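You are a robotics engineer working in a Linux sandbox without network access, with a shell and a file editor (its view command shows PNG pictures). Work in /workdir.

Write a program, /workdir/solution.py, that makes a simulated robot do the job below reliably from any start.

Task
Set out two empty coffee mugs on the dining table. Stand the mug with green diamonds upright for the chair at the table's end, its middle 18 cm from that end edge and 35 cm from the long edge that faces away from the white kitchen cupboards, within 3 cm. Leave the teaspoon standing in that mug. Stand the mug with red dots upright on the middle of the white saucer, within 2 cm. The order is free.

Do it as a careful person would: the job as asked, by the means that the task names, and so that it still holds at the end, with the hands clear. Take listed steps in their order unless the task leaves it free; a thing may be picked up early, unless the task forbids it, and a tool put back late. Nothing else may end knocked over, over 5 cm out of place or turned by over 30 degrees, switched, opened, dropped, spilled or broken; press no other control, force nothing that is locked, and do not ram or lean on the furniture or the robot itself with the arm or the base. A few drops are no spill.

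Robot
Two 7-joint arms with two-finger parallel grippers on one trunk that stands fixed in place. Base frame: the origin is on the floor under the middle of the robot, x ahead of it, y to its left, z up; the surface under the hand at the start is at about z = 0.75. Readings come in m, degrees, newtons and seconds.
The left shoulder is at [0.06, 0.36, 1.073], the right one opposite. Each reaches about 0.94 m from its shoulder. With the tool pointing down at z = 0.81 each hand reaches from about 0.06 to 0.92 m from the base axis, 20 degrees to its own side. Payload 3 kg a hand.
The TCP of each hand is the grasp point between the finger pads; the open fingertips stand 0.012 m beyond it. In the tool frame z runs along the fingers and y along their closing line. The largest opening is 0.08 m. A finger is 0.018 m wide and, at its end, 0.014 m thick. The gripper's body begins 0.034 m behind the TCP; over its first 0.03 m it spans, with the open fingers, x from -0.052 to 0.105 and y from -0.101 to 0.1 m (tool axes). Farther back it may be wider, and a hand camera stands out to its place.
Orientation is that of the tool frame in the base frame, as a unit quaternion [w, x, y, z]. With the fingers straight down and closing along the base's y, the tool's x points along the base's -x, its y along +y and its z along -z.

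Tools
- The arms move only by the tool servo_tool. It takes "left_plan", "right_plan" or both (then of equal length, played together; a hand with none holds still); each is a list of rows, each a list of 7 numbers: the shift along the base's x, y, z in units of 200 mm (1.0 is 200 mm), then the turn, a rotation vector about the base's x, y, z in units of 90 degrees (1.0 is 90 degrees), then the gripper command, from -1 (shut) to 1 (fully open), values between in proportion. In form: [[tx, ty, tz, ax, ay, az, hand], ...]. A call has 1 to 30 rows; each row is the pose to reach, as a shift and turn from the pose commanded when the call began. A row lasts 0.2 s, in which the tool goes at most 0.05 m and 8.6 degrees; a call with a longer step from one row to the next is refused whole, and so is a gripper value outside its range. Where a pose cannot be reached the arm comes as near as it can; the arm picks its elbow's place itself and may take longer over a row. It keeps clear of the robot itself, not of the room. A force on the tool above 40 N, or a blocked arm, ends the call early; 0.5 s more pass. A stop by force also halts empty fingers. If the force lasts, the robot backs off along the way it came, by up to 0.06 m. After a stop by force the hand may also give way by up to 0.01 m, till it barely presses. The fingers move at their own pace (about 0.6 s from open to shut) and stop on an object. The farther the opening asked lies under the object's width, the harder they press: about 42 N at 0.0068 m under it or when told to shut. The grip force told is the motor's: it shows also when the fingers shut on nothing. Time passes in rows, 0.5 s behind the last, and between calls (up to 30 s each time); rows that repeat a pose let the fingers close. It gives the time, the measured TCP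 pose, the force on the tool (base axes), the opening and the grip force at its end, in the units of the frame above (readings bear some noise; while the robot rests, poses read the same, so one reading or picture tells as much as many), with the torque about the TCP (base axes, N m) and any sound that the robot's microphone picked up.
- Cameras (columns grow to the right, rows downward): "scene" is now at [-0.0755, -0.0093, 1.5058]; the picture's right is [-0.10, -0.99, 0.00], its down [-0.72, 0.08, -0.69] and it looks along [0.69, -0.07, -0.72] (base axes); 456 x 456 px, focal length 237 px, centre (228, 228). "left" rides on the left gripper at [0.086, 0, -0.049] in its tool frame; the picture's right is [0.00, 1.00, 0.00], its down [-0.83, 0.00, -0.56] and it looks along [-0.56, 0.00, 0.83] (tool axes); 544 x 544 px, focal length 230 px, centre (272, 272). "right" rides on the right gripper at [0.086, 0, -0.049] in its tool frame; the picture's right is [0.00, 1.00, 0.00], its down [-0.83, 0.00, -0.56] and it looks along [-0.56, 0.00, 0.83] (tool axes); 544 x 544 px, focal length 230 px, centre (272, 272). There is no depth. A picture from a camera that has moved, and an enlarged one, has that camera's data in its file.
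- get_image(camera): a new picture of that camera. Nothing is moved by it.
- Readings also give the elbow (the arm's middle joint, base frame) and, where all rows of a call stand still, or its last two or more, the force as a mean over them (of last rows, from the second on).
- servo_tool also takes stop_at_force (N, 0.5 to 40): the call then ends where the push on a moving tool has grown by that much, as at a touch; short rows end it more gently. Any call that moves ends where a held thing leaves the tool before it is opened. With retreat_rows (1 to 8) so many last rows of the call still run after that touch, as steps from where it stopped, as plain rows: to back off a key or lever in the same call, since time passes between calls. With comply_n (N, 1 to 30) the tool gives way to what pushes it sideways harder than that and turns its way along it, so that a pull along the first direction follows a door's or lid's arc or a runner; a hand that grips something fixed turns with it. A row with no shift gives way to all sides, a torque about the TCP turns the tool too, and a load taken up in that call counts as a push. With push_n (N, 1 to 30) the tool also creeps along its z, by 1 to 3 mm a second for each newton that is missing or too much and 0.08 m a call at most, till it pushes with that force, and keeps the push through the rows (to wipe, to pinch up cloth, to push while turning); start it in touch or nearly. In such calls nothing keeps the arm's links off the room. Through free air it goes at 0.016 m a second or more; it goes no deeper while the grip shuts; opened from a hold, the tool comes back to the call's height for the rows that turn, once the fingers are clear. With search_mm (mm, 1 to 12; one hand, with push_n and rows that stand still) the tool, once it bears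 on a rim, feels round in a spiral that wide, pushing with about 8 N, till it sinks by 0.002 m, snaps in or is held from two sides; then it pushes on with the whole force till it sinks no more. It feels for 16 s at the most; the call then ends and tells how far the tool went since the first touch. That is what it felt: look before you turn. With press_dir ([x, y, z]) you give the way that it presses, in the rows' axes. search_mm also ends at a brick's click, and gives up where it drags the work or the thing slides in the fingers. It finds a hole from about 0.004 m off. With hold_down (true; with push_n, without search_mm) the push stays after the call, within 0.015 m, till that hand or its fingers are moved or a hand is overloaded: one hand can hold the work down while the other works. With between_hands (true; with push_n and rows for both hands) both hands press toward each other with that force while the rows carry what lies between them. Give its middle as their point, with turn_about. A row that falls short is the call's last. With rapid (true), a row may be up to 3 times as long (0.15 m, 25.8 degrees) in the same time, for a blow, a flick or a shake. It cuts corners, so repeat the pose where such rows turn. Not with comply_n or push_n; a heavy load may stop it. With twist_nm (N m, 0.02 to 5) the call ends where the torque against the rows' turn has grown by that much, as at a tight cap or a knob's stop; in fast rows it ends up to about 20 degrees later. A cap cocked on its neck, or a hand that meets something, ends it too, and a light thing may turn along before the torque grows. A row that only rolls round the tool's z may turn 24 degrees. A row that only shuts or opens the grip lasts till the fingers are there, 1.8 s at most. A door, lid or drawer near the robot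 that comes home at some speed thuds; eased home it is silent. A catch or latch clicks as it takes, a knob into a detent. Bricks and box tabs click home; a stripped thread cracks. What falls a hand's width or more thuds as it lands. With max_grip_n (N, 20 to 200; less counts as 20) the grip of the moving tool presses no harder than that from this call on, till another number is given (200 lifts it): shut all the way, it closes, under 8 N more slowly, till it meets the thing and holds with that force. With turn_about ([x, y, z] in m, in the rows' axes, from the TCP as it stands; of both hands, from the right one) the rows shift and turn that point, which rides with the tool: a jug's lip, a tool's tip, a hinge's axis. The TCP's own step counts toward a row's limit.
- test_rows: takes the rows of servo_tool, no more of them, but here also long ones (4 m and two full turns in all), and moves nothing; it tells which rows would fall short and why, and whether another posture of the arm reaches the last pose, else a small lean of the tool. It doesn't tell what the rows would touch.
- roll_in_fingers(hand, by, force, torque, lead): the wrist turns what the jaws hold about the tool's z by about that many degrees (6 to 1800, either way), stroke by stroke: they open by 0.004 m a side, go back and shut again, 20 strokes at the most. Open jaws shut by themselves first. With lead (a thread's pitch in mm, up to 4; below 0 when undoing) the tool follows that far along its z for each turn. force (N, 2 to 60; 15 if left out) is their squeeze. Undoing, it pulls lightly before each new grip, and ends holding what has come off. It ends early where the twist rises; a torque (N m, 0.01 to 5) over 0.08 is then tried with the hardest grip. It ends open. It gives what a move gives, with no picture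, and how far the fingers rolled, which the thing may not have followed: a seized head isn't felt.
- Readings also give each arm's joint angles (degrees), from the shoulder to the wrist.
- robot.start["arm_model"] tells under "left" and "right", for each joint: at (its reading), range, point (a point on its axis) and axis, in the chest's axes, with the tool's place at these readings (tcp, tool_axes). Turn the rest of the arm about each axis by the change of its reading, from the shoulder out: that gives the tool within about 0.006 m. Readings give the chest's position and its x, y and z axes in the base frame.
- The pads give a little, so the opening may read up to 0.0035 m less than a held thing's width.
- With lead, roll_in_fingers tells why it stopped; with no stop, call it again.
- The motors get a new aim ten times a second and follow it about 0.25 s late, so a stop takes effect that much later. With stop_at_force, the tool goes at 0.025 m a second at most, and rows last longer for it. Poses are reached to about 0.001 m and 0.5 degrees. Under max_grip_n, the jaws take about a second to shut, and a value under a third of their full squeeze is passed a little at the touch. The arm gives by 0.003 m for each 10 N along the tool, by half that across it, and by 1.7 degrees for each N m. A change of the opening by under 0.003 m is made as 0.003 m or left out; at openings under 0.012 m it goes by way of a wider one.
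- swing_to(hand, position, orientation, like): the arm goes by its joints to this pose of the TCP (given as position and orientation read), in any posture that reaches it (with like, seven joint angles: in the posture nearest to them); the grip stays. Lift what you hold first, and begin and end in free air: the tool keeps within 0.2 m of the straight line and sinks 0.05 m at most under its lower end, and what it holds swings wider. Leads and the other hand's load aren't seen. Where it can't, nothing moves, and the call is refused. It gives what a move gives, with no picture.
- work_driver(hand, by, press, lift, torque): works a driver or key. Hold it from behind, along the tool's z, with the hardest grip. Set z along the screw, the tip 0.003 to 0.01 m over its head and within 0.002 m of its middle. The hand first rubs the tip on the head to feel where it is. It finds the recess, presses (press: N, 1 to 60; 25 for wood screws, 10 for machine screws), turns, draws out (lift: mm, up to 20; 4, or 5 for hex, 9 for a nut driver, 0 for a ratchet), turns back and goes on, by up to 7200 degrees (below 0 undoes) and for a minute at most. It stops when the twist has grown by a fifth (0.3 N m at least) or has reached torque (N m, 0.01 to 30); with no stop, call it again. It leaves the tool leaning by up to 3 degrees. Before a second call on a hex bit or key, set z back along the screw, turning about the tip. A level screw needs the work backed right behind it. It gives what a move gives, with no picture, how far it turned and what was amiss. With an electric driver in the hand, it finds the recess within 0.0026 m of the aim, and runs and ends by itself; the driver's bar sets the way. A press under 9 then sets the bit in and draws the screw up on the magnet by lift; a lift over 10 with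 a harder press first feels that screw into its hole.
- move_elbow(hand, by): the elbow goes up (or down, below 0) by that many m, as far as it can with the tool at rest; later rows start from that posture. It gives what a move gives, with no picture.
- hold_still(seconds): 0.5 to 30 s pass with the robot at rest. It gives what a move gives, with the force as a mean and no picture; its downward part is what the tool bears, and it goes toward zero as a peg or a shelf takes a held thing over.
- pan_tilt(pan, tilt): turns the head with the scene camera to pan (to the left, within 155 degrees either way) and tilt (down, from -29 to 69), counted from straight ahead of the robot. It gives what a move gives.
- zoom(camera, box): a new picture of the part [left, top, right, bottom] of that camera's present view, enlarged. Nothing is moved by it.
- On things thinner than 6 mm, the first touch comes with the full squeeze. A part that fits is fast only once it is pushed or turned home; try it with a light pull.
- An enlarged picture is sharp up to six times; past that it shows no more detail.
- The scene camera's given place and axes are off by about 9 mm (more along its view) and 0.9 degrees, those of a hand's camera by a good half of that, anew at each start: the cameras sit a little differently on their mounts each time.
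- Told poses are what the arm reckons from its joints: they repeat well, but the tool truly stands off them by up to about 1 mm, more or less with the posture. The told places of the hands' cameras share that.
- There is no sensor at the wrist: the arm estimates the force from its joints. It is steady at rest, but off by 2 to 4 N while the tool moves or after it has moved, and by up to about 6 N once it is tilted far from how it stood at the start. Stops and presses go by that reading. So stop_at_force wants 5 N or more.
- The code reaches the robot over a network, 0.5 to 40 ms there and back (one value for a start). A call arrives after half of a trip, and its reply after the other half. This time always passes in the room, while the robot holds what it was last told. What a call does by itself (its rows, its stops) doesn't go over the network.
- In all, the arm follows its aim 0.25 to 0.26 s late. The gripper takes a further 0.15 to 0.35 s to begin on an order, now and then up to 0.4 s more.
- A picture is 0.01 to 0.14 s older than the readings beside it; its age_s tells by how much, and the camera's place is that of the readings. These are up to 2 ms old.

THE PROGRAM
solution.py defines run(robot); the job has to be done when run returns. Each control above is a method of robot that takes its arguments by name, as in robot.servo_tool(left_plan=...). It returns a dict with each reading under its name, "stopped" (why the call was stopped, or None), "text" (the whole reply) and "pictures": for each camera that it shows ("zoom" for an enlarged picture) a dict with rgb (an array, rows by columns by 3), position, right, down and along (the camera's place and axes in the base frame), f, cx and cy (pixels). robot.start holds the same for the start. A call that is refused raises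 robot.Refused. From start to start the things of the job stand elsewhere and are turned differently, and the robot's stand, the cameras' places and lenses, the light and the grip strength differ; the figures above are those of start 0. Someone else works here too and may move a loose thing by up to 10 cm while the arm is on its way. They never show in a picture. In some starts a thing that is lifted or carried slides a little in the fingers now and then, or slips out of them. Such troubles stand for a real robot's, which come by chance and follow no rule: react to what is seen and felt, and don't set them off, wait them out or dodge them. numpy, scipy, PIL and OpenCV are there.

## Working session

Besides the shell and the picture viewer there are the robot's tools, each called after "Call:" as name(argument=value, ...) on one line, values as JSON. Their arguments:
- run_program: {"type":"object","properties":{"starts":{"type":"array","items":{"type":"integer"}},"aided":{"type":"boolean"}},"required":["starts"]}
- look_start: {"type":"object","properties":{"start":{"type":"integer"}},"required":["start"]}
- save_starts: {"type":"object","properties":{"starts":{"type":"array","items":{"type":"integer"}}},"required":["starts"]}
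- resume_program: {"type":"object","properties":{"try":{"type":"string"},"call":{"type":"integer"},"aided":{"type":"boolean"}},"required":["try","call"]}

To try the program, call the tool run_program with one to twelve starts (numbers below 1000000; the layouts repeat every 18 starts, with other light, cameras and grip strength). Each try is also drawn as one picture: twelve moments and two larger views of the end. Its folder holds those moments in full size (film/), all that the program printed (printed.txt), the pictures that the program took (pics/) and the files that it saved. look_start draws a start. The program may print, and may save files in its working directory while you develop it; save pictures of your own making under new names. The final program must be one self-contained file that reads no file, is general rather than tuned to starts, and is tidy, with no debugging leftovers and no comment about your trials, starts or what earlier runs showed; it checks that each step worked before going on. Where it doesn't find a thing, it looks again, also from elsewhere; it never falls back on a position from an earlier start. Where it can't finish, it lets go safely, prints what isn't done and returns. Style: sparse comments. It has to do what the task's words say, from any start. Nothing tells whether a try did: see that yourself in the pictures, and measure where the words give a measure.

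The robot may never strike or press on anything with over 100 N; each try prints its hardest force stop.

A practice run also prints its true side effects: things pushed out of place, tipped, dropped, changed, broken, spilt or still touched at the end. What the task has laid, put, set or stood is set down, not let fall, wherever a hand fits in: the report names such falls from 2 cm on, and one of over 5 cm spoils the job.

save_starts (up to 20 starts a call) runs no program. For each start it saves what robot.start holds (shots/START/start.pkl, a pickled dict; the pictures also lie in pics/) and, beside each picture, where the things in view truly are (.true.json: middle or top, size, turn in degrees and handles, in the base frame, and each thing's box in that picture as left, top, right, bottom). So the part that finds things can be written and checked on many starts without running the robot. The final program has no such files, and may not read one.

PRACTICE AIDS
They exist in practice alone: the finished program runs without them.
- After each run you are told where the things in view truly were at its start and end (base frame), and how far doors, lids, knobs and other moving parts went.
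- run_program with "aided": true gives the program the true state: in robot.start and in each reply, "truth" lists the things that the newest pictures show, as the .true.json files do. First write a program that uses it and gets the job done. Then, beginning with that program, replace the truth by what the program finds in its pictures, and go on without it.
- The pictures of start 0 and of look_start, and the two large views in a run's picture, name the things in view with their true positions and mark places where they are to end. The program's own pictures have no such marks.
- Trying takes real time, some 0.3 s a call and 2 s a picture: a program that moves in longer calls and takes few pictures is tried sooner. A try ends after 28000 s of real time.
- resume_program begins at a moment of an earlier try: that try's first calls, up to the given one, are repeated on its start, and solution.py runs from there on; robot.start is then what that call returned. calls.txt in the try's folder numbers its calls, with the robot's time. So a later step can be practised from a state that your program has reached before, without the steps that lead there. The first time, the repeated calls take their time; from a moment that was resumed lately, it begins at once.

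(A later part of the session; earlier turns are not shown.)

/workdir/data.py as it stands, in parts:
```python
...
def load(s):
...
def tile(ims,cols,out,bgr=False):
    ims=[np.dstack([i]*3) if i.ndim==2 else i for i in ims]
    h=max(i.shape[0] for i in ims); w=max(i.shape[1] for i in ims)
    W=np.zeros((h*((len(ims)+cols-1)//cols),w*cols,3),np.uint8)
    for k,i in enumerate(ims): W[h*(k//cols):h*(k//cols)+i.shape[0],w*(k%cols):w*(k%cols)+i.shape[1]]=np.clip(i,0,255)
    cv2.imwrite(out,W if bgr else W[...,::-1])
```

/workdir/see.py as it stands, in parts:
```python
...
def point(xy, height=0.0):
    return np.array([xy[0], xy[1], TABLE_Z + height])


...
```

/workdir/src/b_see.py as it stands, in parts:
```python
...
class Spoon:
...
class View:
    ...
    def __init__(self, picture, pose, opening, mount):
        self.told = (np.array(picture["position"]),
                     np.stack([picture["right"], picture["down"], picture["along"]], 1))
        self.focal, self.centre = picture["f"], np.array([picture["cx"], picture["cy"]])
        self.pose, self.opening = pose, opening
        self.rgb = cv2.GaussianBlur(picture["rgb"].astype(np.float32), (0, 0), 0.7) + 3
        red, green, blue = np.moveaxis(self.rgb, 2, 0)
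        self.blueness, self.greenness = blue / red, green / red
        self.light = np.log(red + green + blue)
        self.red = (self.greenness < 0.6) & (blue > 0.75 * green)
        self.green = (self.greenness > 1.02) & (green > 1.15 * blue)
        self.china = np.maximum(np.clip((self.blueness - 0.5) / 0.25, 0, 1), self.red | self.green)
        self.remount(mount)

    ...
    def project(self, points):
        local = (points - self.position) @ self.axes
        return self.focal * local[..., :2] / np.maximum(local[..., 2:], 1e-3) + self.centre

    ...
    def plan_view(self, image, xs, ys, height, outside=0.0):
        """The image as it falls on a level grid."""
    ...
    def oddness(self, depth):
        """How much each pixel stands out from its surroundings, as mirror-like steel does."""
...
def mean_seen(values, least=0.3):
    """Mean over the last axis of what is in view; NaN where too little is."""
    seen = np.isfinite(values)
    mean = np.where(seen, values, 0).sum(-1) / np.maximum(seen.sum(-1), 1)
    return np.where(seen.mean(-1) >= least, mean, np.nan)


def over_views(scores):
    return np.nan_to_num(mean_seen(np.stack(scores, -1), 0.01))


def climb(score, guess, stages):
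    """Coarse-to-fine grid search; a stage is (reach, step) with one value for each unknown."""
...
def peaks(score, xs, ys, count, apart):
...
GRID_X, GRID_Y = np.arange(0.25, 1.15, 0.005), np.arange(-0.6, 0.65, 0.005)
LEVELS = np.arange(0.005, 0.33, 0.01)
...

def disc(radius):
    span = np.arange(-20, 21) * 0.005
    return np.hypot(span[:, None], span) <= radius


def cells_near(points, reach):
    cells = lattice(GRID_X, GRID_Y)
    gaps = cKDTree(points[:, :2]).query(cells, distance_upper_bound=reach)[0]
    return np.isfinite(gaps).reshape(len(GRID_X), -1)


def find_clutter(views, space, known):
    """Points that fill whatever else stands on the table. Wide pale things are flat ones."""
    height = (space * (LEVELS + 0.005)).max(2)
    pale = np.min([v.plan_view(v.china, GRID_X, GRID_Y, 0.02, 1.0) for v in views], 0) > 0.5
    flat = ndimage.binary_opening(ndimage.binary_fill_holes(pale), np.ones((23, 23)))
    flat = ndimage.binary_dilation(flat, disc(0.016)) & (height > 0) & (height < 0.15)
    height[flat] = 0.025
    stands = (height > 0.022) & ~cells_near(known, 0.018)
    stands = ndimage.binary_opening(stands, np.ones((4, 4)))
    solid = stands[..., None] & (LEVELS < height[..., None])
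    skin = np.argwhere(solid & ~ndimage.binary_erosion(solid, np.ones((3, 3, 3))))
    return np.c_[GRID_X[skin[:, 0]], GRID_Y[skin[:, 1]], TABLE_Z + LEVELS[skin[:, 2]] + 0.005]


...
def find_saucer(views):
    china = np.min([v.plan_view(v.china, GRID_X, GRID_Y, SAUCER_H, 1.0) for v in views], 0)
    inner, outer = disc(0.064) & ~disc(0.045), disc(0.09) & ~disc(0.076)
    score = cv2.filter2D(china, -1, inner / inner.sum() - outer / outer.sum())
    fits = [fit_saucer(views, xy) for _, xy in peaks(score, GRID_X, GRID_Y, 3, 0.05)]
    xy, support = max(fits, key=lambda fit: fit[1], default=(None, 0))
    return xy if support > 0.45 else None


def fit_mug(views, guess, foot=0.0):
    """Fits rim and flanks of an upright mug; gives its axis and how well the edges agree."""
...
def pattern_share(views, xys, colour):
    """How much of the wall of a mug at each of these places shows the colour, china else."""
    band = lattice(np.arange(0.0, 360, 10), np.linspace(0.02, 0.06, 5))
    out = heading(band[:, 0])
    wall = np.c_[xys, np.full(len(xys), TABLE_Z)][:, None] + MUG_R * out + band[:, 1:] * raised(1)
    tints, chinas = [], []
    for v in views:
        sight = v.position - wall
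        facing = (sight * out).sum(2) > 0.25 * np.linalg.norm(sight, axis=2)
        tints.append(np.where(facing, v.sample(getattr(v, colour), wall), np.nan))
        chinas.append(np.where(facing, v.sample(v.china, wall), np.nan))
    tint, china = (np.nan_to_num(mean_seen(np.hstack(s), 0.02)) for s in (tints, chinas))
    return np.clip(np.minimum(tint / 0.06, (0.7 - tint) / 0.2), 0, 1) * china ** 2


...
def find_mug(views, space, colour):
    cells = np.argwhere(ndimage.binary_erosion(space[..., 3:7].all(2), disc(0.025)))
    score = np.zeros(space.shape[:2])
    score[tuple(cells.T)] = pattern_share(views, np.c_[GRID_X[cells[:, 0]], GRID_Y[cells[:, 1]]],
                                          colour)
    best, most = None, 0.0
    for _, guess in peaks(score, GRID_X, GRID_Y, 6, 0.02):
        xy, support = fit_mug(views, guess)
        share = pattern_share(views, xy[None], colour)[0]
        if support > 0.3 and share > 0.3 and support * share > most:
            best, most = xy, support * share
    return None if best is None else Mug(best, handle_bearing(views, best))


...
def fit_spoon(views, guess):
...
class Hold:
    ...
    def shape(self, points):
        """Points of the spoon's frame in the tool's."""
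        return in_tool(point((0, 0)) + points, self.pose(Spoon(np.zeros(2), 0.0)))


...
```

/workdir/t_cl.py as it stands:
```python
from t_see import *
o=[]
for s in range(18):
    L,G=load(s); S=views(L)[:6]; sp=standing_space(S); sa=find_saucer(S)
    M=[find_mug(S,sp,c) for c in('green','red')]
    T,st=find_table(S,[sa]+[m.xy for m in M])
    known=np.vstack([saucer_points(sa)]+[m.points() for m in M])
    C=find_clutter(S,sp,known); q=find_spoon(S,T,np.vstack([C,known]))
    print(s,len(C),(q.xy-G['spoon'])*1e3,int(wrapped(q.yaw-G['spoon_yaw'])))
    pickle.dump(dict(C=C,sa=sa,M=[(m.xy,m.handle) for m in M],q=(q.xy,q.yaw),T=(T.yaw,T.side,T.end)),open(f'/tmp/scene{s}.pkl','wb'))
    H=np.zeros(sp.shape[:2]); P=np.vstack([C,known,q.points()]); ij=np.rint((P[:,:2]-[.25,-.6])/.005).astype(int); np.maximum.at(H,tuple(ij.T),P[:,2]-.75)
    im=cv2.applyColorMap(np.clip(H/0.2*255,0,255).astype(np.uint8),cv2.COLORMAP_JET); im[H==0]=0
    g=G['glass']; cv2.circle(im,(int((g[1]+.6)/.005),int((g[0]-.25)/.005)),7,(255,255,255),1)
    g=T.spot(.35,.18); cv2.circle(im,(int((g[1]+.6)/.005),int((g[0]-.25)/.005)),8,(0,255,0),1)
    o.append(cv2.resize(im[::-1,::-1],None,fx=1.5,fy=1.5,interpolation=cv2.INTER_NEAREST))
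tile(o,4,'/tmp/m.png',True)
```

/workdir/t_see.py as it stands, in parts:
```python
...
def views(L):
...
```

```bash
cd /workdir && python3 - <<'E'
s=open('src/b_see.py').read()
s=s.replace('''    cells = np.argwhere(ndimage.binary_erosion(space[..., 3:7].all(2), disc(0.025)))
    score = np.zeros(space.shape[:2])
    score[tuple(cells.T)] = pattern_share(views, np.c_[GRID_X[cells[:, 0]], GRID_Y[cells[:, 1]]],
                                          colour)
    best, most = None, 0.0
    for _, guess in peaks(score, GRID_X, GRID_Y, 6, 0.02):''','''    body, ring = space[..., 3:8].all(2), disc(0.065) & ~disc(0.048)
    score = ndimage.binary_erosion(body, disc(0.025)) * cv2.filter2D(1.0 - body, -1, ring / ring.sum())
    i, j = np.nonzero(score > 0.2)
    score[score <= 0.2] = 0
    score[i, j] *= pattern_share(views, np.c_[GRID_X[i], GRID_Y[j]], colour)
    best, most = None, 0.0
    for _, guess in peaks(score, GRID_X, GRID_Y, 6, 0.02):''')
open('src/b_see.py','w').write(s)
E
cat src/a_head.py src/b_see.py > see.py; (python3 -W ignore t_see.py $(seq 0 17) > /tmp/o1 2>&1 ) & sleep 1; python3 -W ignore t_cl.py >/tmp/o2 2>&1; wait; cat /tmp/o1; tail -3 /tmp/o2;  python3 -W ignore t_cl.py >/dev/null
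```

```text
0 sau [-1.5  4. ] 0.76 dia [-0.5  1. ] 0.63 0.81 0 [0. 0.] 0.88 dot [-1.5  0.5] 0.78 0.76 2 [-0.5 -1. ] 0.79 tab [4. 0.] 0.0 [12.3 10.4] sp [-2.  1.] 0 0.62 [0.5 0.5] 1 0.55 6
1 sau [4. 0.] 0.54 dia [2.  0.5] 0.79 0.61 0 [1. 0.] 0.88 dot [ 0. -1.] 0.59 0.76 2 [ 0.  -0.5] 0.64 tab [ 3.6 -2.6] -0.5 [9.5 9.8] sp [-0.5 -1. ] 0 0.65 [ 0.5 -2.5] 0 0.61 6
2 sau [-1.5  2. ] 0.54 dia [0. 1.] 0.47 0.74 0 [1.5 0. ] 0.87 dot [0.  0.5] 0.67 0.84 2 [0.5 0.5] 0.68 tab [8. 0.] 0.0 [11.4 10.6] sp [-0.5  2. ] 1 0.59 [ 2.  -1.5] 1 0.59 6
3 sau [4. 0.] 0.67 dia [2. 0.] 0.69 0.71 0 [ 1. -1.] 0.84 dot [ 1. -2.] 0.67 0.69 -2 [ 1. -1.] 0.67 tab [ 8.1 -0.6] -0.5 [12.2 11.2] sp [ 0.  -4.5] 0 0.55 [1.5 0. ] -2 0.52 6
4 sau [-3.  1.] 0.89 dia [-1.   0.5] 0.71 0.67 0 [-0.5  0. ] 0.86 dot [-1.5  0. ] 0.64 0.76 2 [0.5 0. ] 0.49 tab [6. 0.] 0.0 [12.3 11.6] sp [-1.5  1. ] 0 0.69 [-0.5  3. ] 0 0.45 6
5 sau [5.5 2.5] 0.64 dia [1.5 2. ] 0.82 0.75 0 [2.  0.5] 0.88 dot [2. 2.] 0.6 0.77 -2 [2.  0.5] 0.51 tab [8.1 1.8] -0.5 [ 7.  10.9] sp [2.  3.5] 0 0.63 [0.5 1.5] 1 0.53 6
6 sau [-0.5 -1. ] 0.65 dia [-1.5 -1.5] 0.59 0.74 0 [-1.5 -0.5] 0.9 dot [ 0.  -0.5] 0.65 0.52 -2 [1.5 0. ] 0.65 tab [ 0.5 -4.1] -0.5 [9.  9.2] sp [ 0.5 -2. ] 0 0.39 [-4.5  0.5] 0 0.53 6
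7 sau [-2.  3.] 0.63 dia [ 1.  -0.5] 0.57 0.73 0 [ 1.  -0.5] 0.89 dot [-0.5 -1. ] 0.55 0.88 2 [-1. -1.] 0.62 tab [ 4.5 -1. ] -0.5 [10.3 10.2] sp [ 0.  -1.5] 1 0.64 [-0.5  1.5] 1 0.53 6
8 sau [3. 3.] 0.54 dia [-1. -1.] 0.46 0.6 4 [ 0.  -0.5] 0.84 dot [1. 3.] 0.55 0.68 2 [2.5 0.5] 0.63 tab [ 4.1 -4.2] -0.5 [ 8.  10.2] sp [0.  1.5] -1 0.63 [-1.5  0. ] -1 0.49 6
9 sau [-0.5 -2. ] 0.61 dia [ 2. -5.] 0.68 0.77 0 [-0.5 -1. ] 0.88 dot [ 2. -4.] 0.69 0.75 -2 [ 1.5 -0.5] 0.82 tab [ 4.5 -5. ] -0.5 [11.3 11. ] sp [ 1.5 -6.5] -2 0.65 [-2.5 -2. ] -1 0.55 6
Traceback (most recent call last):
  File "/workdir/t_see.py", line 22, in <module>
    m=find_mug(S,sp,c); M.append(m.xy); MM.append(m); xy,su=fit_mug([V[k]],m.xy)
                                 ^^^^
AttributeError: 'NoneType' object has no attribute 'xy'
    T,st=find_table(S,[sa]+[m.xy for m in M])
                            ^^^^
AttributeError: 'NoneType' object has no attribute 'xy'Traceback (most recent call last):
  File "/workdir/t_cl.py", line 6, in <module>
    T,st=find_table(S,[sa]+[m.xy for m in M])
                            ^^^^
AttributeError: 'NoneType' object has no attribute 'xy'
```

```bash
cd /workdir && cat > /tmp/d.py <<'E'
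import sys; sys.path.insert(0,'/workdir')
from t_see import *
np.set_printoptions(precision=3)
o=[]
for s in (10,6,1,0):
  L,G=load(s); S=views(L)[:6]
  for n,c in(('diamond','green'),('dotted','red')):
    print(s,fit_mug(S,G[n]),G[n],pattern_share(S,G[n][None],c),[round(pattern_share([v],G[n][None],c)[0],2) for v in S])
  for n,k in(('diamond',0),('diamond',1),('dotted',1),('dotted',2)):
    v=S[k]; xy=G[n]
    c=v.project(point(xy,.05)); r=0.08*v.focal/np.linalg.norm(point(xy,.05)-v.position)
    kk=200/(2*r); M=np.array([[kk,0,100-kk*c[0]],[0,kk,100-kk*c[1]]])
    o.append(cv2.warpAffine(v.rgb,M,(200,200),flags=cv2.INTER_CUBIC))
    o.append(cv2.warpAffine(np.dstack([v.red,v.green,v.china]).astype(np.float32)*255,M,(200,200),flags=cv2.INTER_NEAREST))
tile(o,8,'/tmp/a.png')
E
python3 /tmp/d.py
```

```text
10 (array([ 0.613, -0.266]), 0.7892513004425371) [ 0.611 -0.265] [0.172] [np.float64(0.39), np.float64(0.0), np.float64(0.0), np.float64(0.0), np.float64(0.0), np.float64(0.0)]
10 (array([0.734, 0.125]), 0.4912833188613683) [0.731 0.129] [0.721] [np.float64(0.65), np.float64(0.77), np.float64(0.76), np.float64(0.32), np.float64(0.96), np.float64(0.68)]
6 (array([ 0.592, -0.127]), 0.5884857486231981) [ 0.594 -0.125] [0.75] [np.float64(0.98), np.float64(0.66), np.float64(0.0), np.float64(0.46), np.float64(0.92), np.float64(0.92)]
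6 (array([0.673, 0.246]), 0.6550881450087868) [0.673 0.247] [0.521] [np.float64(0.0), np.float64(0.19), np.float64(0.81), np.float64(0.0), np.float64(0.0), np.float64(0.18)]
1 (array([ 0.447, -0.179]), 0.7937142263539382) [ 0.445 -0.18 ] [0.624] [np.float64(1.0), np.float64(0.54), np.float64(0.0), np.float64(0.61), np.float64(0.89), np.float64(0.67)]
1 (array([0.708, 0.029]), 0.5887354294220448) [0.708 0.03 ] [0.759] [np.float64(0.75), np.float64(0.79), np.float64(0.83), np.float64(0.74), np.float64(0.87), np.float64(0.19)]
0 (array([ 0.568, -0.191]), 0.6339572525617974) [ 0.568 -0.192] [0.801] [np.float64(0.9), np.float64(0.75), np.float64(0.0), np.float64(0.64), np.float64(0.89), np.float64(0.94)]
0 (array([0.668, 0.192]), 0.7789135201102667) [0.67  0.191] [0.747] [np.float64(0.82), np.float64(0.44), np.float64(0.88), np.float64(0.0), np.float64(0.0), np.float64(0.33)]
```

View /tmp/a.png

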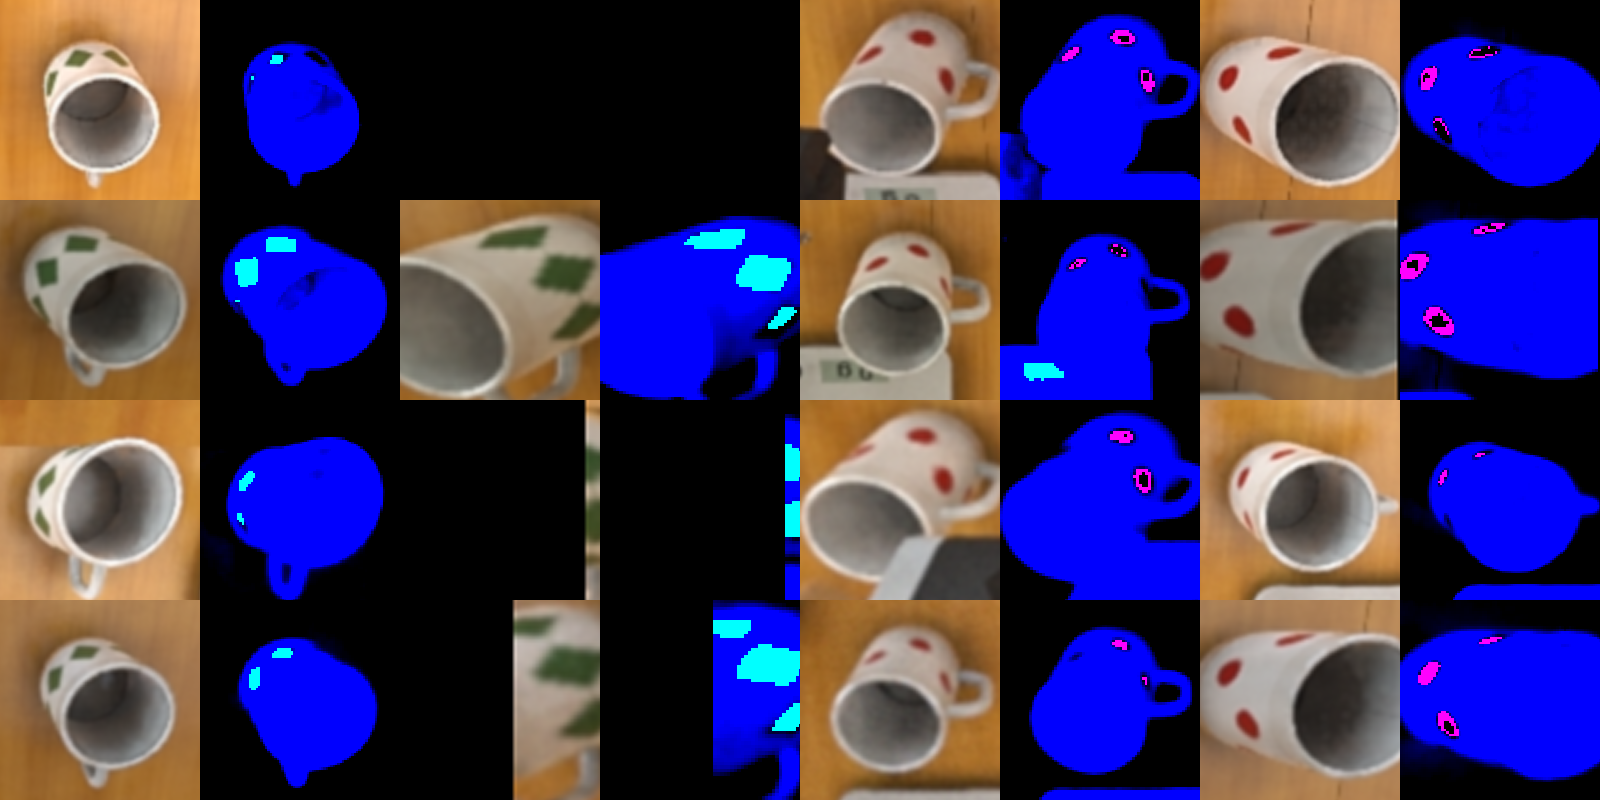

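```bash
cd /workdir && python3 - <<'E'
s=open('src/b_see.py').read()
s=s.replace('''        self.red = (self.greenness < 0.6) & (blue > 0.75 * green)
        self.green = (self.greenness > 1.02) & (green > 1.15 * blue)
''','''        tint = green / (red + blue)
        tint /= np.median(tint)
        self.red = (tint < 0.8) & (self.greenness < 0.7)
        self.green = (tint > 1.13) & (self.greenness > 0.85)
''')
open('src/b_see.py','w').write(s)
E
cat src/a_head.py src/b_see.py > see.py; python3 /tmp/d.py; (python3 -W ignore t_see.py $(seq 0 17) > /tmp/o1 2>&1 ) & sleep 1; python3 -W ignore t_cl.py >/tmp/o2 2>&1; wait; cat /tmp/o1; tail -3 /tmp/o2;  python3 -W ignore t_cl.py >/dev/null
```

```text
10 (array([ 0.613, -0.266]), 0.7892513004425371) [ 0.611 -0.265] [0.331] [np.float64(0.5), np.float64(0.0), np.float64(0.0), np.float64(0.0), np.float64(0.0), np.float64(0.0)]
10 (array([0.733, 0.126]), 0.4962932724959964) [0.731 0.129] [0.781] [np.float64(0.67), np.float64(0.84), np.float64(0.87), np.float64(0.58), np.float64(0.96), np.float64(0.75)]
6 (array([ 0.592, -0.127]), 0.596639782876521) [ 0.594 -0.125] [0.8] [np.float64(1.0), np.float64(0.75), np.float64(0.0), np.float64(0.52), np.float64(0.95), np.float64(0.94)]
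6 (array([0.673, 0.246]), 0.6586523113302607) [0.673 0.247] [0.726] [np.float64(0.0), np.float64(0.71), np.float64(0.88), np.float64(0.0), np.float64(0.0), np.float64(0.56)]
1 (array([ 0.447, -0.179]), 0.7950160097636095) [ 0.445 -0.18 ] [0.689] [np.float64(1.0), np.float64(0.56), np.float64(0.37), np.float64(0.7), np.float64(0.89), np.float64(0.73)]
1 (array([0.708, 0.029]), 0.5900218903242846) [0.708 0.03 ] [0.794] [np.float64(0.76), np.float64(0.86), np.float64(0.94), np.float64(0.81), np.float64(0.91), np.float64(0.21)]
0 (array([ 0.568, -0.191]), 0.6339572525617974) [ 0.568 -0.192] [0.84] [np.float64(0.9), np.float64(0.78), np.float64(0.0), np.float64(0.71), np.float64(0.94), np.float64(0.95)]
0 (array([0.668, 0.192]), 0.7789135201102667) [0.67  0.191] [0.825] [np.float64(0.85), np.float64(0.89), np.float64(0.93), np.float64(0.0), np.float64(0.0), np.float64(0.64)]
0 sau [-1.5  4. ] 0.76 dia [-0.5  1. ] 0.63 0.85 0 [0. 0.] 0.88 dot [-1.5  0.5] 0.78 0.85 2 [-0.5 -1. ] 0.79 tab [4. 0.] 0.0 [12.3 10.4] sp [-2.  1.] 0 0.62 [0.5 0.5] 1 0.55 6
1 sau [4. 0.] 0.54 dia [2.  0.5] 0.79 0.67 0 [1. 0.] 0.88 dot [ 0. -1.] 0.6 0.8 2 [ 0.  -0.5] 0.64 tab [ 3.6 -2.6] -0.5 [9.5 9.8] sp [-0.5 -1. ] 0 0.65 [ 0.5 -2.5] 0 0.61 6
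2 sau [-1.5  2. ] 0.54 dia [0. 1.] 0.47 0.77 0 [1.5 0. ] 0.87 dot [0.  0.5] 0.67 0.87 2 [0.5 0.5] 0.68 tab [8. 0.] 0.0 [11.4 10.6] sp [-0.5  2. ] 1 0.59 [ 2.  -1.5] 1 0.59 6
3 sau [4. 0.] 0.67 dia [2. 0.] 0.69 0.74 0 [ 1. -1.] 0.84 dot [ 1. -2.] 0.67 0.74 -2 [ 1. -1.] 0.67 tab [ 8.1 -0.6] -0.5 [12.2 11.2] sp [ 0.  -4.5] 0 0.55 [1.5 0. ] -2 0.52 6
4 sau [-3.  1.] 0.89 dia [-1.   0.5] 0.72 0.77 0 [-0.5  0. ] 0.86 dot [-1.5  0. ] 0.64 0.79 2 [0.5 0. ] 0.49 tab [6. 0.] 0.0 [12.3 11.6] sp [-1.5  1. ] 0 0.69 [-0.5  3. ] 0 0.45 6
5 sau [5.5 2.5] 0.64 dia [1.5 2. ] 0.82 0.82 0 [2.  0.5] 0.88 dot [2. 2.] 0.6 0.81 -2 [2.  0.5] 0.51 tab [8.1 1.8] -0.5 [ 7.  10.9] sp [2.  3.5] 0 0.63 [0.5 1.5] 1 0.53 6
6 sau [-0.5 -1. ] 0.65 dia [-1.5 -1.5] 0.6 0.79 0 [-1.5 -0.5] 0.9 dot [ 0.  -0.5] 0.66 0.73 -2 [1.5 0. ] 0.65 tab [ 0.5 -4.1] -0.5 [9.  9.2] sp [ 0.5 -2. ] 0 0.39 [-4.5  0.5] 0 0.53 6
7 sau [-2.  3.] 0.63 dia [ 1.  -0.5] 0.57 0.78 0 [ 1.  -0.5] 0.89 dot [-0.5 -1. ] 0.55 0.89 2 [-1. -1.] 0.62 tab [ 4.5 -1. ] -0.5 [10.3 10.2] sp [ 0.  -1.5] 1 0.64 [-0.5  1.5] 1 0.53 6
8 sau [3. 3.] 0.54 dia [-1. -1.] 0.47 0.74 4 [ 0.  -0.5] 0.84 dot [1. 3.] 0.55 0.73 2 [2.5 0.5] 0.63 tab [ 4.1 -4.2] -0.5 [ 8.  10.2] sp [0.  1.5] -1 0.63 [-1.5  0. ] -1 0.49 6
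9 sau [-0.5 -2. ] 0.61 dia [ 2. -5.] 0.68 0.81 0 [-0.5 -1. ] 0.88 dot [ 2. -4.] 0.69 0.78 -2 [ 1.5 -0.5] 0.82 tab [ 4.5 -5. ] -0.5 [11.3 11. ] sp [ 1.5 -6.5] -2 0.65 [-2.5 -2. ] -1 0.55 6
10 sau [ 7.5 -4. ] 0.51 dia [ 2.5 -0.5] 0.79 0.4 0 [ 2.  -0.5] 0.88 dot [ 3. -4.] 0.5 0.81 6 [1. 1.] 0.76 tab [ 7.7 -1.1] -0.5 [10.8  9.9] sp [0.5 4.5] 1 0.39 [ 1.5 -1.5] 1 0.51 6
11 sau [-0.5 -2.5] 0.71 dia [-1.5  1.5] 0.6 0.77 0 [0.  0.5] 0.88 dot [-1.  -0.5] 0.65 0.79 2 [1.  0.5] 0.8 tab [3.9 2.6] 0.5 [12.1 11.4] sp [0.5 0.5] 0 0.45 [1.  1.5] 0 0.65 6
12 sau [ 3.5 -2. ] 0.74 dia [-0.5  0. ] 0.61 0.57 0 [0.5 0. ] 0.88 dot [0.5 0.5] 0.77 0.86 2 [0.5 0. ] 0.83 tab [ 6. -2.] 0.0 [10.  11.8] sp [ 0.  -1.5] 0 0.54 [-1.5  1.5] 0 0.51 6
13 sau [ 3.  -0.5] 0.78 dia [ 0.5 -0.5] 0.68 0.81 0 [ 0.5 -0.5] 0.88 dot [-1.  -0.5] 0.8 0.78 2 [ 1.5 -0.5] 0.8 tab [ 9.5 -1.8] 0.5 [9.4 9.7] sp [-0.5 -1. ] 0 0.63 [2.  0.5] 0 0.51 6
14 sau [0.  2.5] 0.61 dia [-2.5  1.5] 0.73 0.82 0 [0.  0.5] 0.9 dot [-0.5  1.5] 0.67 0.71 2 [2.  0.5] 0.8 tab [0. 2.] 0.0 [12.2 10.6] sp [-1.  4.] 1 0.62 [-3.   1.5] 0 0.6 6
15 sau [-4.  2.] 0.52 dia [-1.  -0.5] 0.62 0.75 0 [0. 0.] 0.89 dot [-1.  -1.5] 0.61 0.85 2 [0. 0.] 0.66 tab [ 3.7 -1. ] -0.5 [12.5 10.2] sp [170.  123.5] 10 0.33 [184.  122.5] 15 0.37 6
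16 sau [0.  2.5] 0.61 dia [-1.5  0.5] 0.86 0.62 0 [0. 0.] 0.89 dot [0.5 3.5] 0.68 0.81 2 [2.5 1.5] 0.56 tab [2. 0.] 0.0 [12.6 10.4] sp [-1.   2.5] 0 0.7 [-0.5  1. ] -1 0.54 6
17 sau [-1.   0.5] 0.77 dia [-0.5  0. ] 0.68 0.79 0 [0.5 0. ] 0.89 dot [-0.5  0.5] 0.85 0.81 2 [0. 0.] 0.81 tab [ 6. -2.] 0.0 [12.  10.6] sp [0.  1.5] -1 0.7 [0.5 2.5] -2 0.6 6
15 62488 [170.  123.5] 10
16 56518 [-1.   2.5] 0
17 62162 [0.  1.5] -1
```

View /tmp/m.png

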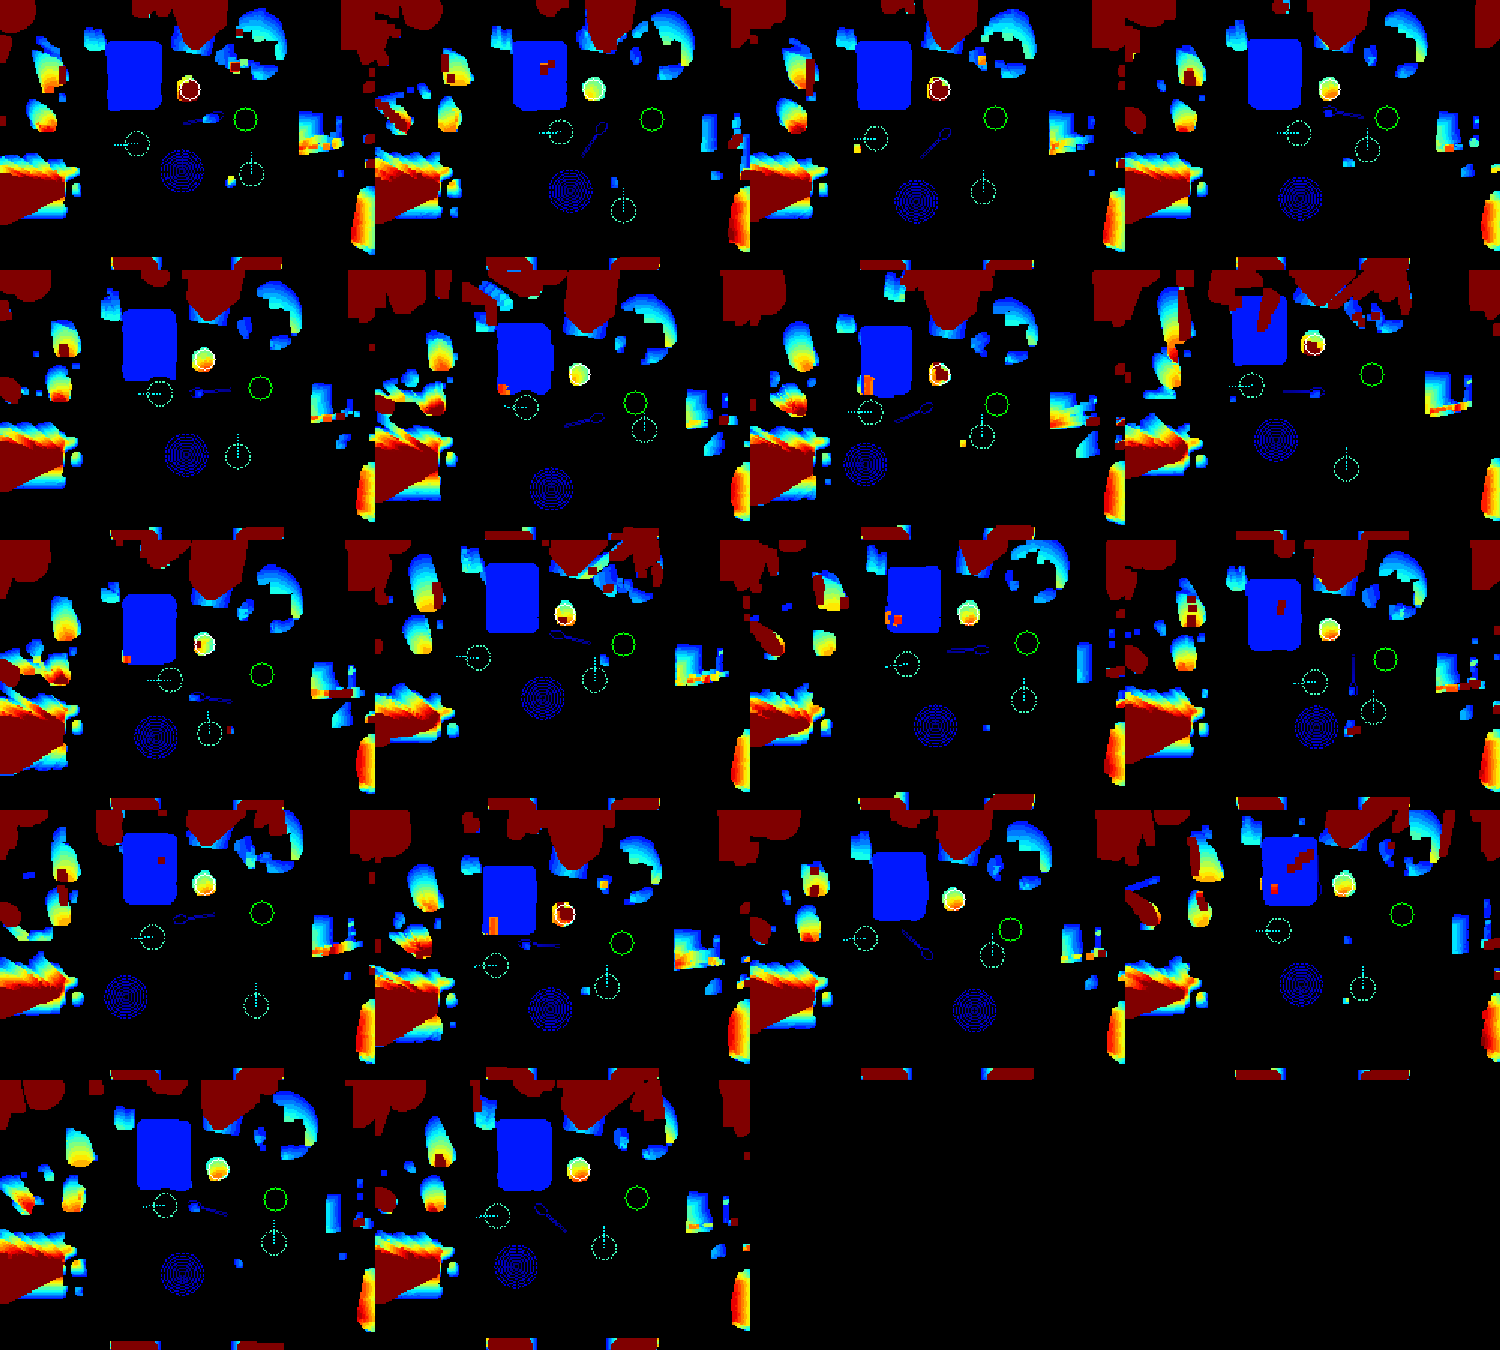

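```bash
cd /workdir && python3 - <<'E'
s=open('src/b_see.py').read()
i=s.index("    flat = ndimage.binary_dilation(flat"); j=s.index("    skin = ")
s=s[:i]+'''    flat = ndimage.binary_dilation(flat, disc(0.011))
    height[flat & (height < 0.13)] = 0.025
    height[cells_near(known, 0.012) & ~flat] = 0
    height[cells_near(known, 0.006)] = 0
    height = ndimage.grey_opening(height, footprint=disc(0.018))
    solid = (height > 0.022)[..., None] & (LEVELS + 0.004 < height[..., None])
'''+s[j:]
s=s.replace('''def disc(radius):
    span = np.arange(-20, 21) * 0.005
''','''def disc(radius):
    span = np.arange(-int(radius / 0.005), int(radius / 0.005) + 1) * 0.005
''').replace('''    return np.hypot(span[:, None], span) <= radius
''','''    distances = np.hypot(span[:, None], span)
    return (distances <= radius) & (distances >= hole)
''').replace("def disc(radius):","def disc(radius, hole=0.0):")
s=s.replace('''    inner, outer = disc(0.064) & ~disc(0.045), disc(0.09) & ~disc(0.076)
    score = cv2.filter2D(china, -1, inner / inner.sum() - outer / outer.sum())''','''    score = ring_mean(china, 0.045, 0.064) - ring_mean(china, 0.076, 0.09)''')
s=s.replace('''def cells_near''','''def ring_mean(plan, inner, outer):
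    ring = disc(outer, inner)
    return cv2.filter2D(plan.astype(float), -1, ring / ring.sum())


def cells_near''')
s=s.replace('''    body, ring = space[..., 3:8].all(2), disc(0.065) & ~disc(0.048)
    score = ndimage.binary_erosion(body, disc(0.025)) * cv2.filter2D(1.0 - body, -1, ring / ring.sum())
    i, j = np.nonzero(score > 0.2)
    score[score <= 0.2] = 0
''','''    body = space[..., 3:8].all(2)
    score = ndimage.binary_erosion(body, disc(0.025)) * np.maximum(ring_mean(~body, 0.048, 0.065) - 0.2, 0)
    i, j = np.nonzero(score)
''')
s=s.replace("tint / 0.06","tint / 0.04")
s=s.replace('''def over_views(scores):
    return np.nan_to_num(mean_seen(np.stack(scores, -1), 0.01))
''','''def over_views(scores):
    """Mean over the views; of many, only the four best count, since a thing may be hidden."""
    best = -np.sort(-np.stack(scores, -1), -1)[..., :4]
    return np.nansum(best, -1) / np.maximum(np.isfinite(best).sum(-1), min(len(scores), 2))
''')
open('src/b_see.py','w').write(s)
E
cat src/a_head.py src/b_see.py > see.py;  (python3 -W ignore t_see.py $(seq 0 17) > /tmp/o1 2>&1 ) & sleep 1; python3 -W ignore t_cl.py >/tmp/o2 2>&1; wait; cat /tmp/o1; tail -3 /tmp/o2;  python3 -W ignore t_cl.py >/dev/null
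```

```text
0 sau [-2.  4.] 0.84 dia [-0.5  1. ] 0.63 0.85 0 [0. 0.] 0.88 dot [-1.5  0.5] 0.78 0.85 2 [-0.5 -1. ] 0.79 tab [4. 0.] 0.0 [12.3 10.4] sp [-2.  1.] 0 0.62 [0.5 0.5] 1 0.55 6
1 sau [ 4.5 -0.5] 0.7 dia [2.  0.5] 0.79 0.67 0 [1. 0.] 0.88 dot [ 0. -1.] 0.6 0.8 2 [ 0.  -0.5] 0.64 tab [ 3.6 -2.6] -0.5 [9.5 9.8] sp [-1.  -1.5] 0 0.68 [ 0.5 -2.5] 0 0.61 6
2 sau [-2.  2.] 0.68 dia [-0.5  1. ] 0.62 0.78 0 [1.5 0. ] 0.87 dot [0.  0.5] 0.67 0.87 2 [0.5 0.5] 0.68 tab [8. 0.] 0.0 [11.4 10.6] sp [0.5 2. ] 0 0.63 [ 2.  -1.5] 1 0.59 6
3 sau [3.5 0.5] 0.84 dia [2. 0.] 0.69 0.74 0 [ 1. -1.] 0.84 dot [ 0.5 -1.5] 0.74 0.72 -2 [ 1. -1.] 0.67 tab [ 8.1 -0.6] -0.5 [12.2 11.2] sp [ 0.  -4.5] 0 0.55 [1.5 0. ] -2 0.52 6
4 sau [-3.  1.] 0.94 dia [-1.   0.5] 0.82 0.77 0 [-0.5  0. ] 0.86 dot [-1.5  0. ] 0.69 0.79 2 [0.5 0. ] 0.49 tab [6. 0.] 0.0 [12.3 11.6] sp [-1.5  1. ] 0 0.69 [-0.5  3. ] 0 0.45 6
5 sau [5.  0.5] 0.79 dia [1.5 2. ] 0.82 0.82 0 [2.  0.5] 0.88 dot [2.  2.5] 0.66 0.81 -2 [2.  0.5] 0.51 tab [8.1 1.8] -0.5 [ 7.  10.9] sp [2.5 3.5] 0 0.65 [0.5 1.5] 1 0.53 5
6 sau [-0.5 -1. ] 0.81 dia [-2.  -1.5] 0.69 0.79 0 [-1.5 -0.5] 0.9 dot [ 0.  -0.5] 0.66 0.73 -2 [1.5 0. ] 0.65 tab [ 0.5 -4.1] -0.5 [9.  9.2] sp [ 1.5 -1.5] 0 0.49 [-4.5  0.5] 0 0.53 6
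7 sau [-3.   3.5] 0.79 dia [ 2.  -0.5] 0.66 0.76 0 [ 1.  -0.5] 0.89 dot [-0.5 -1. ] 0.55 0.89 2 [-1. -1.] 0.62 tab [ 4.5 -1. ] -0.5 [10.3 10.2] sp [ 0.  -1.5] 1 0.64 [-0.5  1.5] 1 0.53 6
8 sau [3.5 3.5] 0.72 dia [-1. -1.] 0.63 0.74 4 [ 0.  -0.5] 0.84 dot [1. 3.] 0.55 0.73 2 [2.5 0.5] 0.63 tab [ 4.1 -4.2] -0.5 [ 8.  10.2] sp [0.5 1.5] -1 0.65 [-1.5  0. ] -1 0.49 6
9 sau [-0.5 -2. ] 0.81 dia [ 2.  -5.5] 0.79 0.82 0 [-0.5 -1. ] 0.88 dot [ 2. -4.] 0.69 0.78 -2 [ 1.5 -0.5] 0.82 tab [ 4.5 -5. ] -0.5 [11.3 11. ] sp [ 1.5 -6.5] -2 0.65 [-2.5 -2. ] -1 0.55 6
10 sau [ 7.5 -4. ] 0.69 dia [ 2.5 -0.5] 0.79 0.4 0 [ 2.  -0.5] 0.88 dot [ 3.5 -4. ] 0.57 0.81 6 [1. 1.] 0.76 tab [ 7.7 -1.1] -0.5 [10.8  9.9] sp [ 1.5 -0.5] 2 0.41 [ 1.5 -1.5] 1 0.51 6
11 sau [-0.5 -2.5] 0.82 dia [-1.5  1.5] 0.6 0.77 0 [0.  0.5] 0.88 dot [-1.  -0.5] 0.65 0.79 2 [1.  0.5] 0.8 tab [3.9 2.6] 0.5 [12.1 11.4] sp [ 0.5 -0.5] 0 0.49 [1.  1.5] 0 0.65 6
12 sau [ 3.  -1.5] 0.83 dia [-0.5  0. ] 0.61 0.57 0 [0.5 0. ] 0.88 dot [1. 1.] 0.8 0.86 2 [0.5 0. ] 0.83 tab [ 6. -2.] 0.0 [10.  11.8] sp [ 0.  -1.5] 0 0.54 [-1.5  1.5] 0 0.51 6
13 sau [2.  0.5] 0.88 dia [1. 0.] 0.8 0.8 0 [ 0.5 -0.5] 0.89 dot [-1.  -0.5] 0.8 0.78 2 [ 1.5 -0.5] 0.8 tab [ 9.5 -1.8] 0.5 [9.4 9.7] sp [ 0. -1.] 0 0.68 [2.  0.5] 0 0.51 6
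14 sau [0. 2.] 0.78 dia [-2.  3.] 0.79 0.82 0 [0.  0.5] 0.9 dot [-0.5  1.5] 0.67 0.71 2 [2.  0.5] 0.8 tab [0. 2.] 0.0 [12.2 10.6] sp [0.  3.5] 1 0.64 [-3.   1.5] 0 0.6 6
15 sau [-1.5 -4.5] 0.71 dia [-0.5 -0.5] 0.75 0.74 0 [0. 0.] 0.89 dot [-1.  -1.5] 0.66 0.85 2 [0. 0.] 0.66 tab [ 3.7 -1. ] -0.5 [12.5 10.2] sp [170.  123.5] 10 0.33 [184.  122.5] 15 0.37 6
16 sau [-0.5  2.5] 0.74 dia [-1.5  0.5] 0.86 0.62 0 [0. 0.] 0.89 dot [0.5 3.5] 0.68 0.81 2 [2.5 1.5] 0.56 tab [2. 0.] 0.0 [12.6 10.4] sp [-1.   2.5] 0 0.7 [-0.5  1. ] -1 0.54 6
17 sau [-1.   1.5] 0.89 dia [-0.5  0. ] 0.77 0.79 0 [0.5 0. ] 0.89 dot [-0.5  0.5] 0.85 0.81 2 [0. 0.] 0.81 tab [ 6. -2.] 0.0 [12.  10.6] sp [0.  1.5] -1 0.7 [0.5 2.5] -2 0.6 6
15 55502 [170.  123.5] 10
16 52660 [-1.   2.5] 0
17 57180 [0.  1.5] -1
```

View /tmp/m.png

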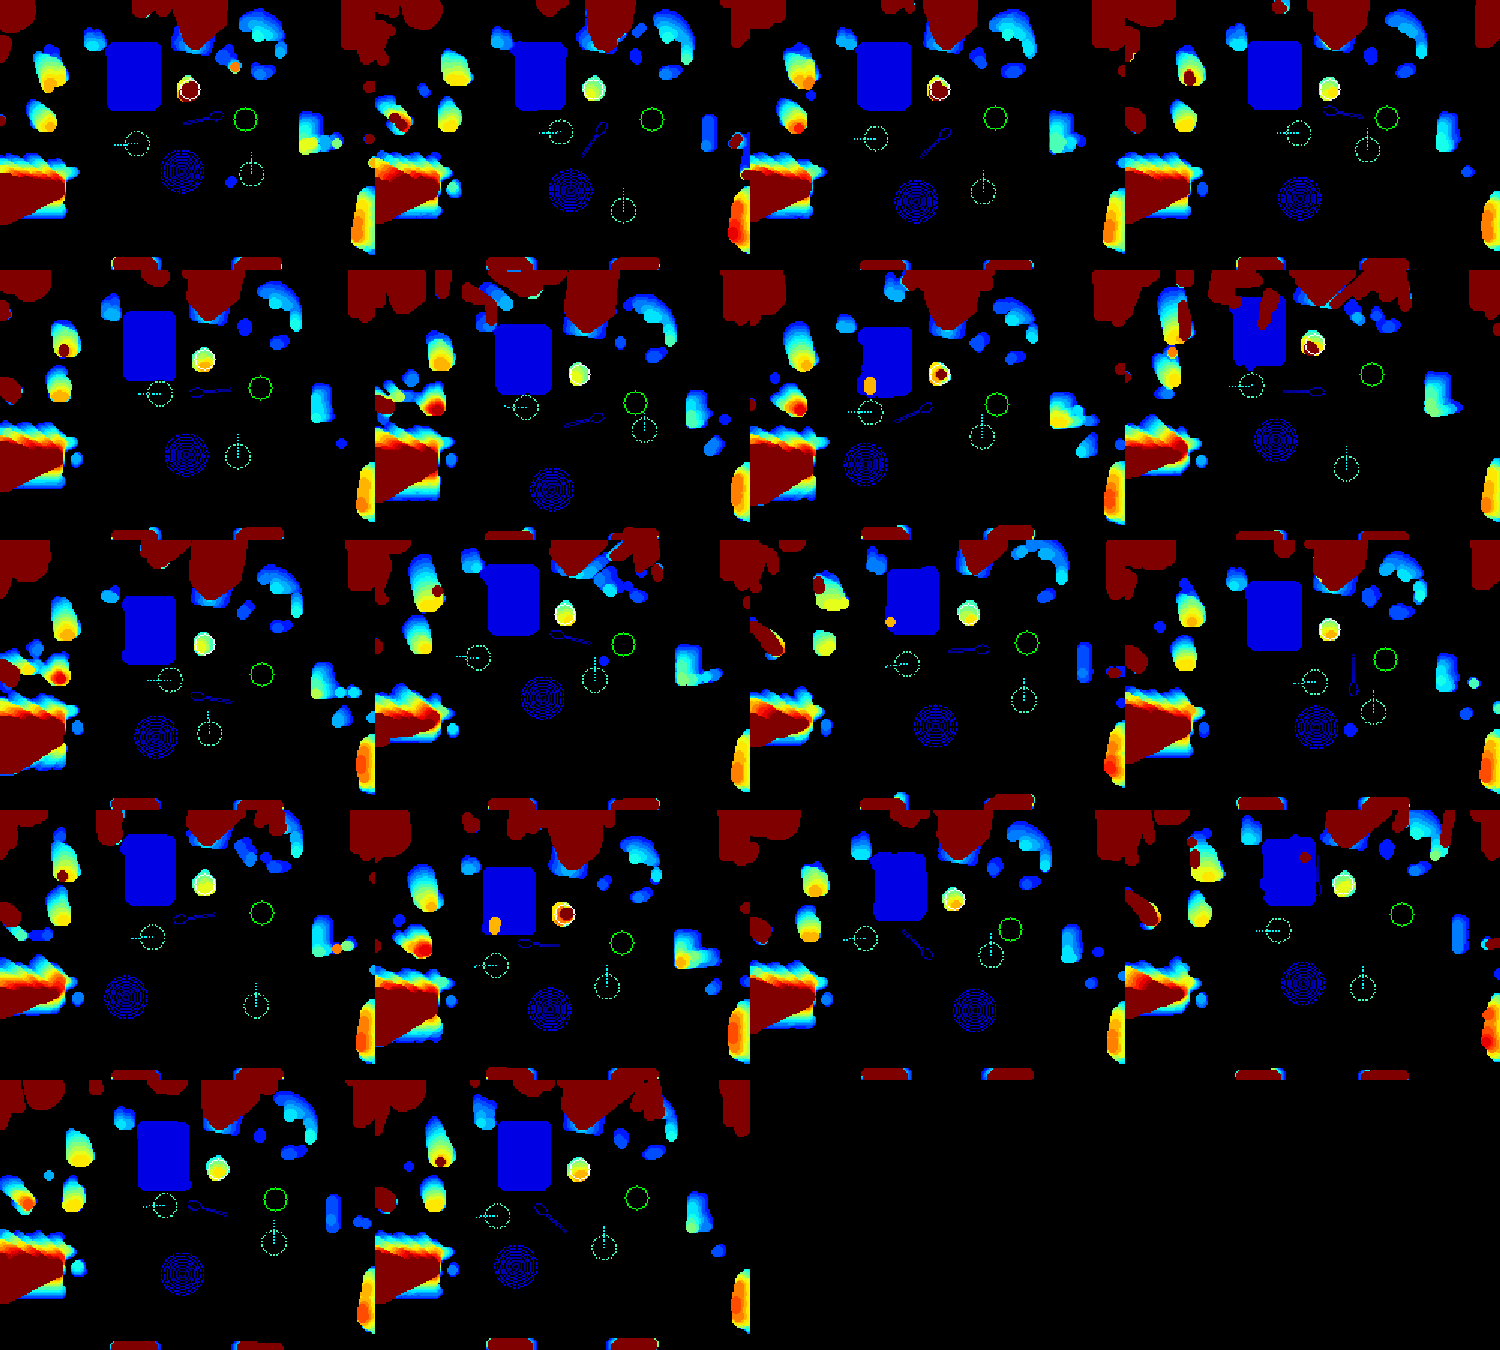

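```bash
cd /workdir && cat > /tmp/d.py <<'E'
import sys; sys.path.insert(0,'/workdir')
from t_see import *
np.set_printoptions(precision=3)
o=[]
for s in (15,10,6):
  L,G=load(s); S=views(L)[:6]; q=Spoon(G['spoon'],G['spoon_yaw'])
  print(fit_spoon(S,q),[round(fit_spoon([v],q)[1],2) for v in S])
  xs, ys = np.arange(0.55, 1.0, .002), np.arange(-0.2, 0.3, .002)
  plans = [v.plan_view(v.oddness(v.position[2] - TABLE_Z), xs, ys, 0.008, np.nan) for v in S]
  o+=[np.nan_to_num(p,nan=.2)*255 for p in plans]+[np.nan_to_num(mean_seen(np.stack(plans, -1), .25))*255]
tile(o,7,'/tmp/a.png')
E
python3 -W ignore /tmp/d.py
```

```text
(Spoon(xy=array([ 0.759, -0.115]), yaw=np.float64(171.75)), 0.43890041837817073) [0.26, 0.55, 0.61, 0.53, 0.52, 0.0]
(Spoon(xy=array([ 0.782, -0.081]), yaw=np.float64(-87.75)), 0.4071278457444853) [0.0, 0.49, 0.7, 0.66, 0.61, 0.63]
(Spoon(xy=array([0.67 , 0.102]), yaw=np.float64(-66.0)), 0.4891179161611144) [0.69, 0.66, 0.64, 0.71, 0.0, 0.51]
```

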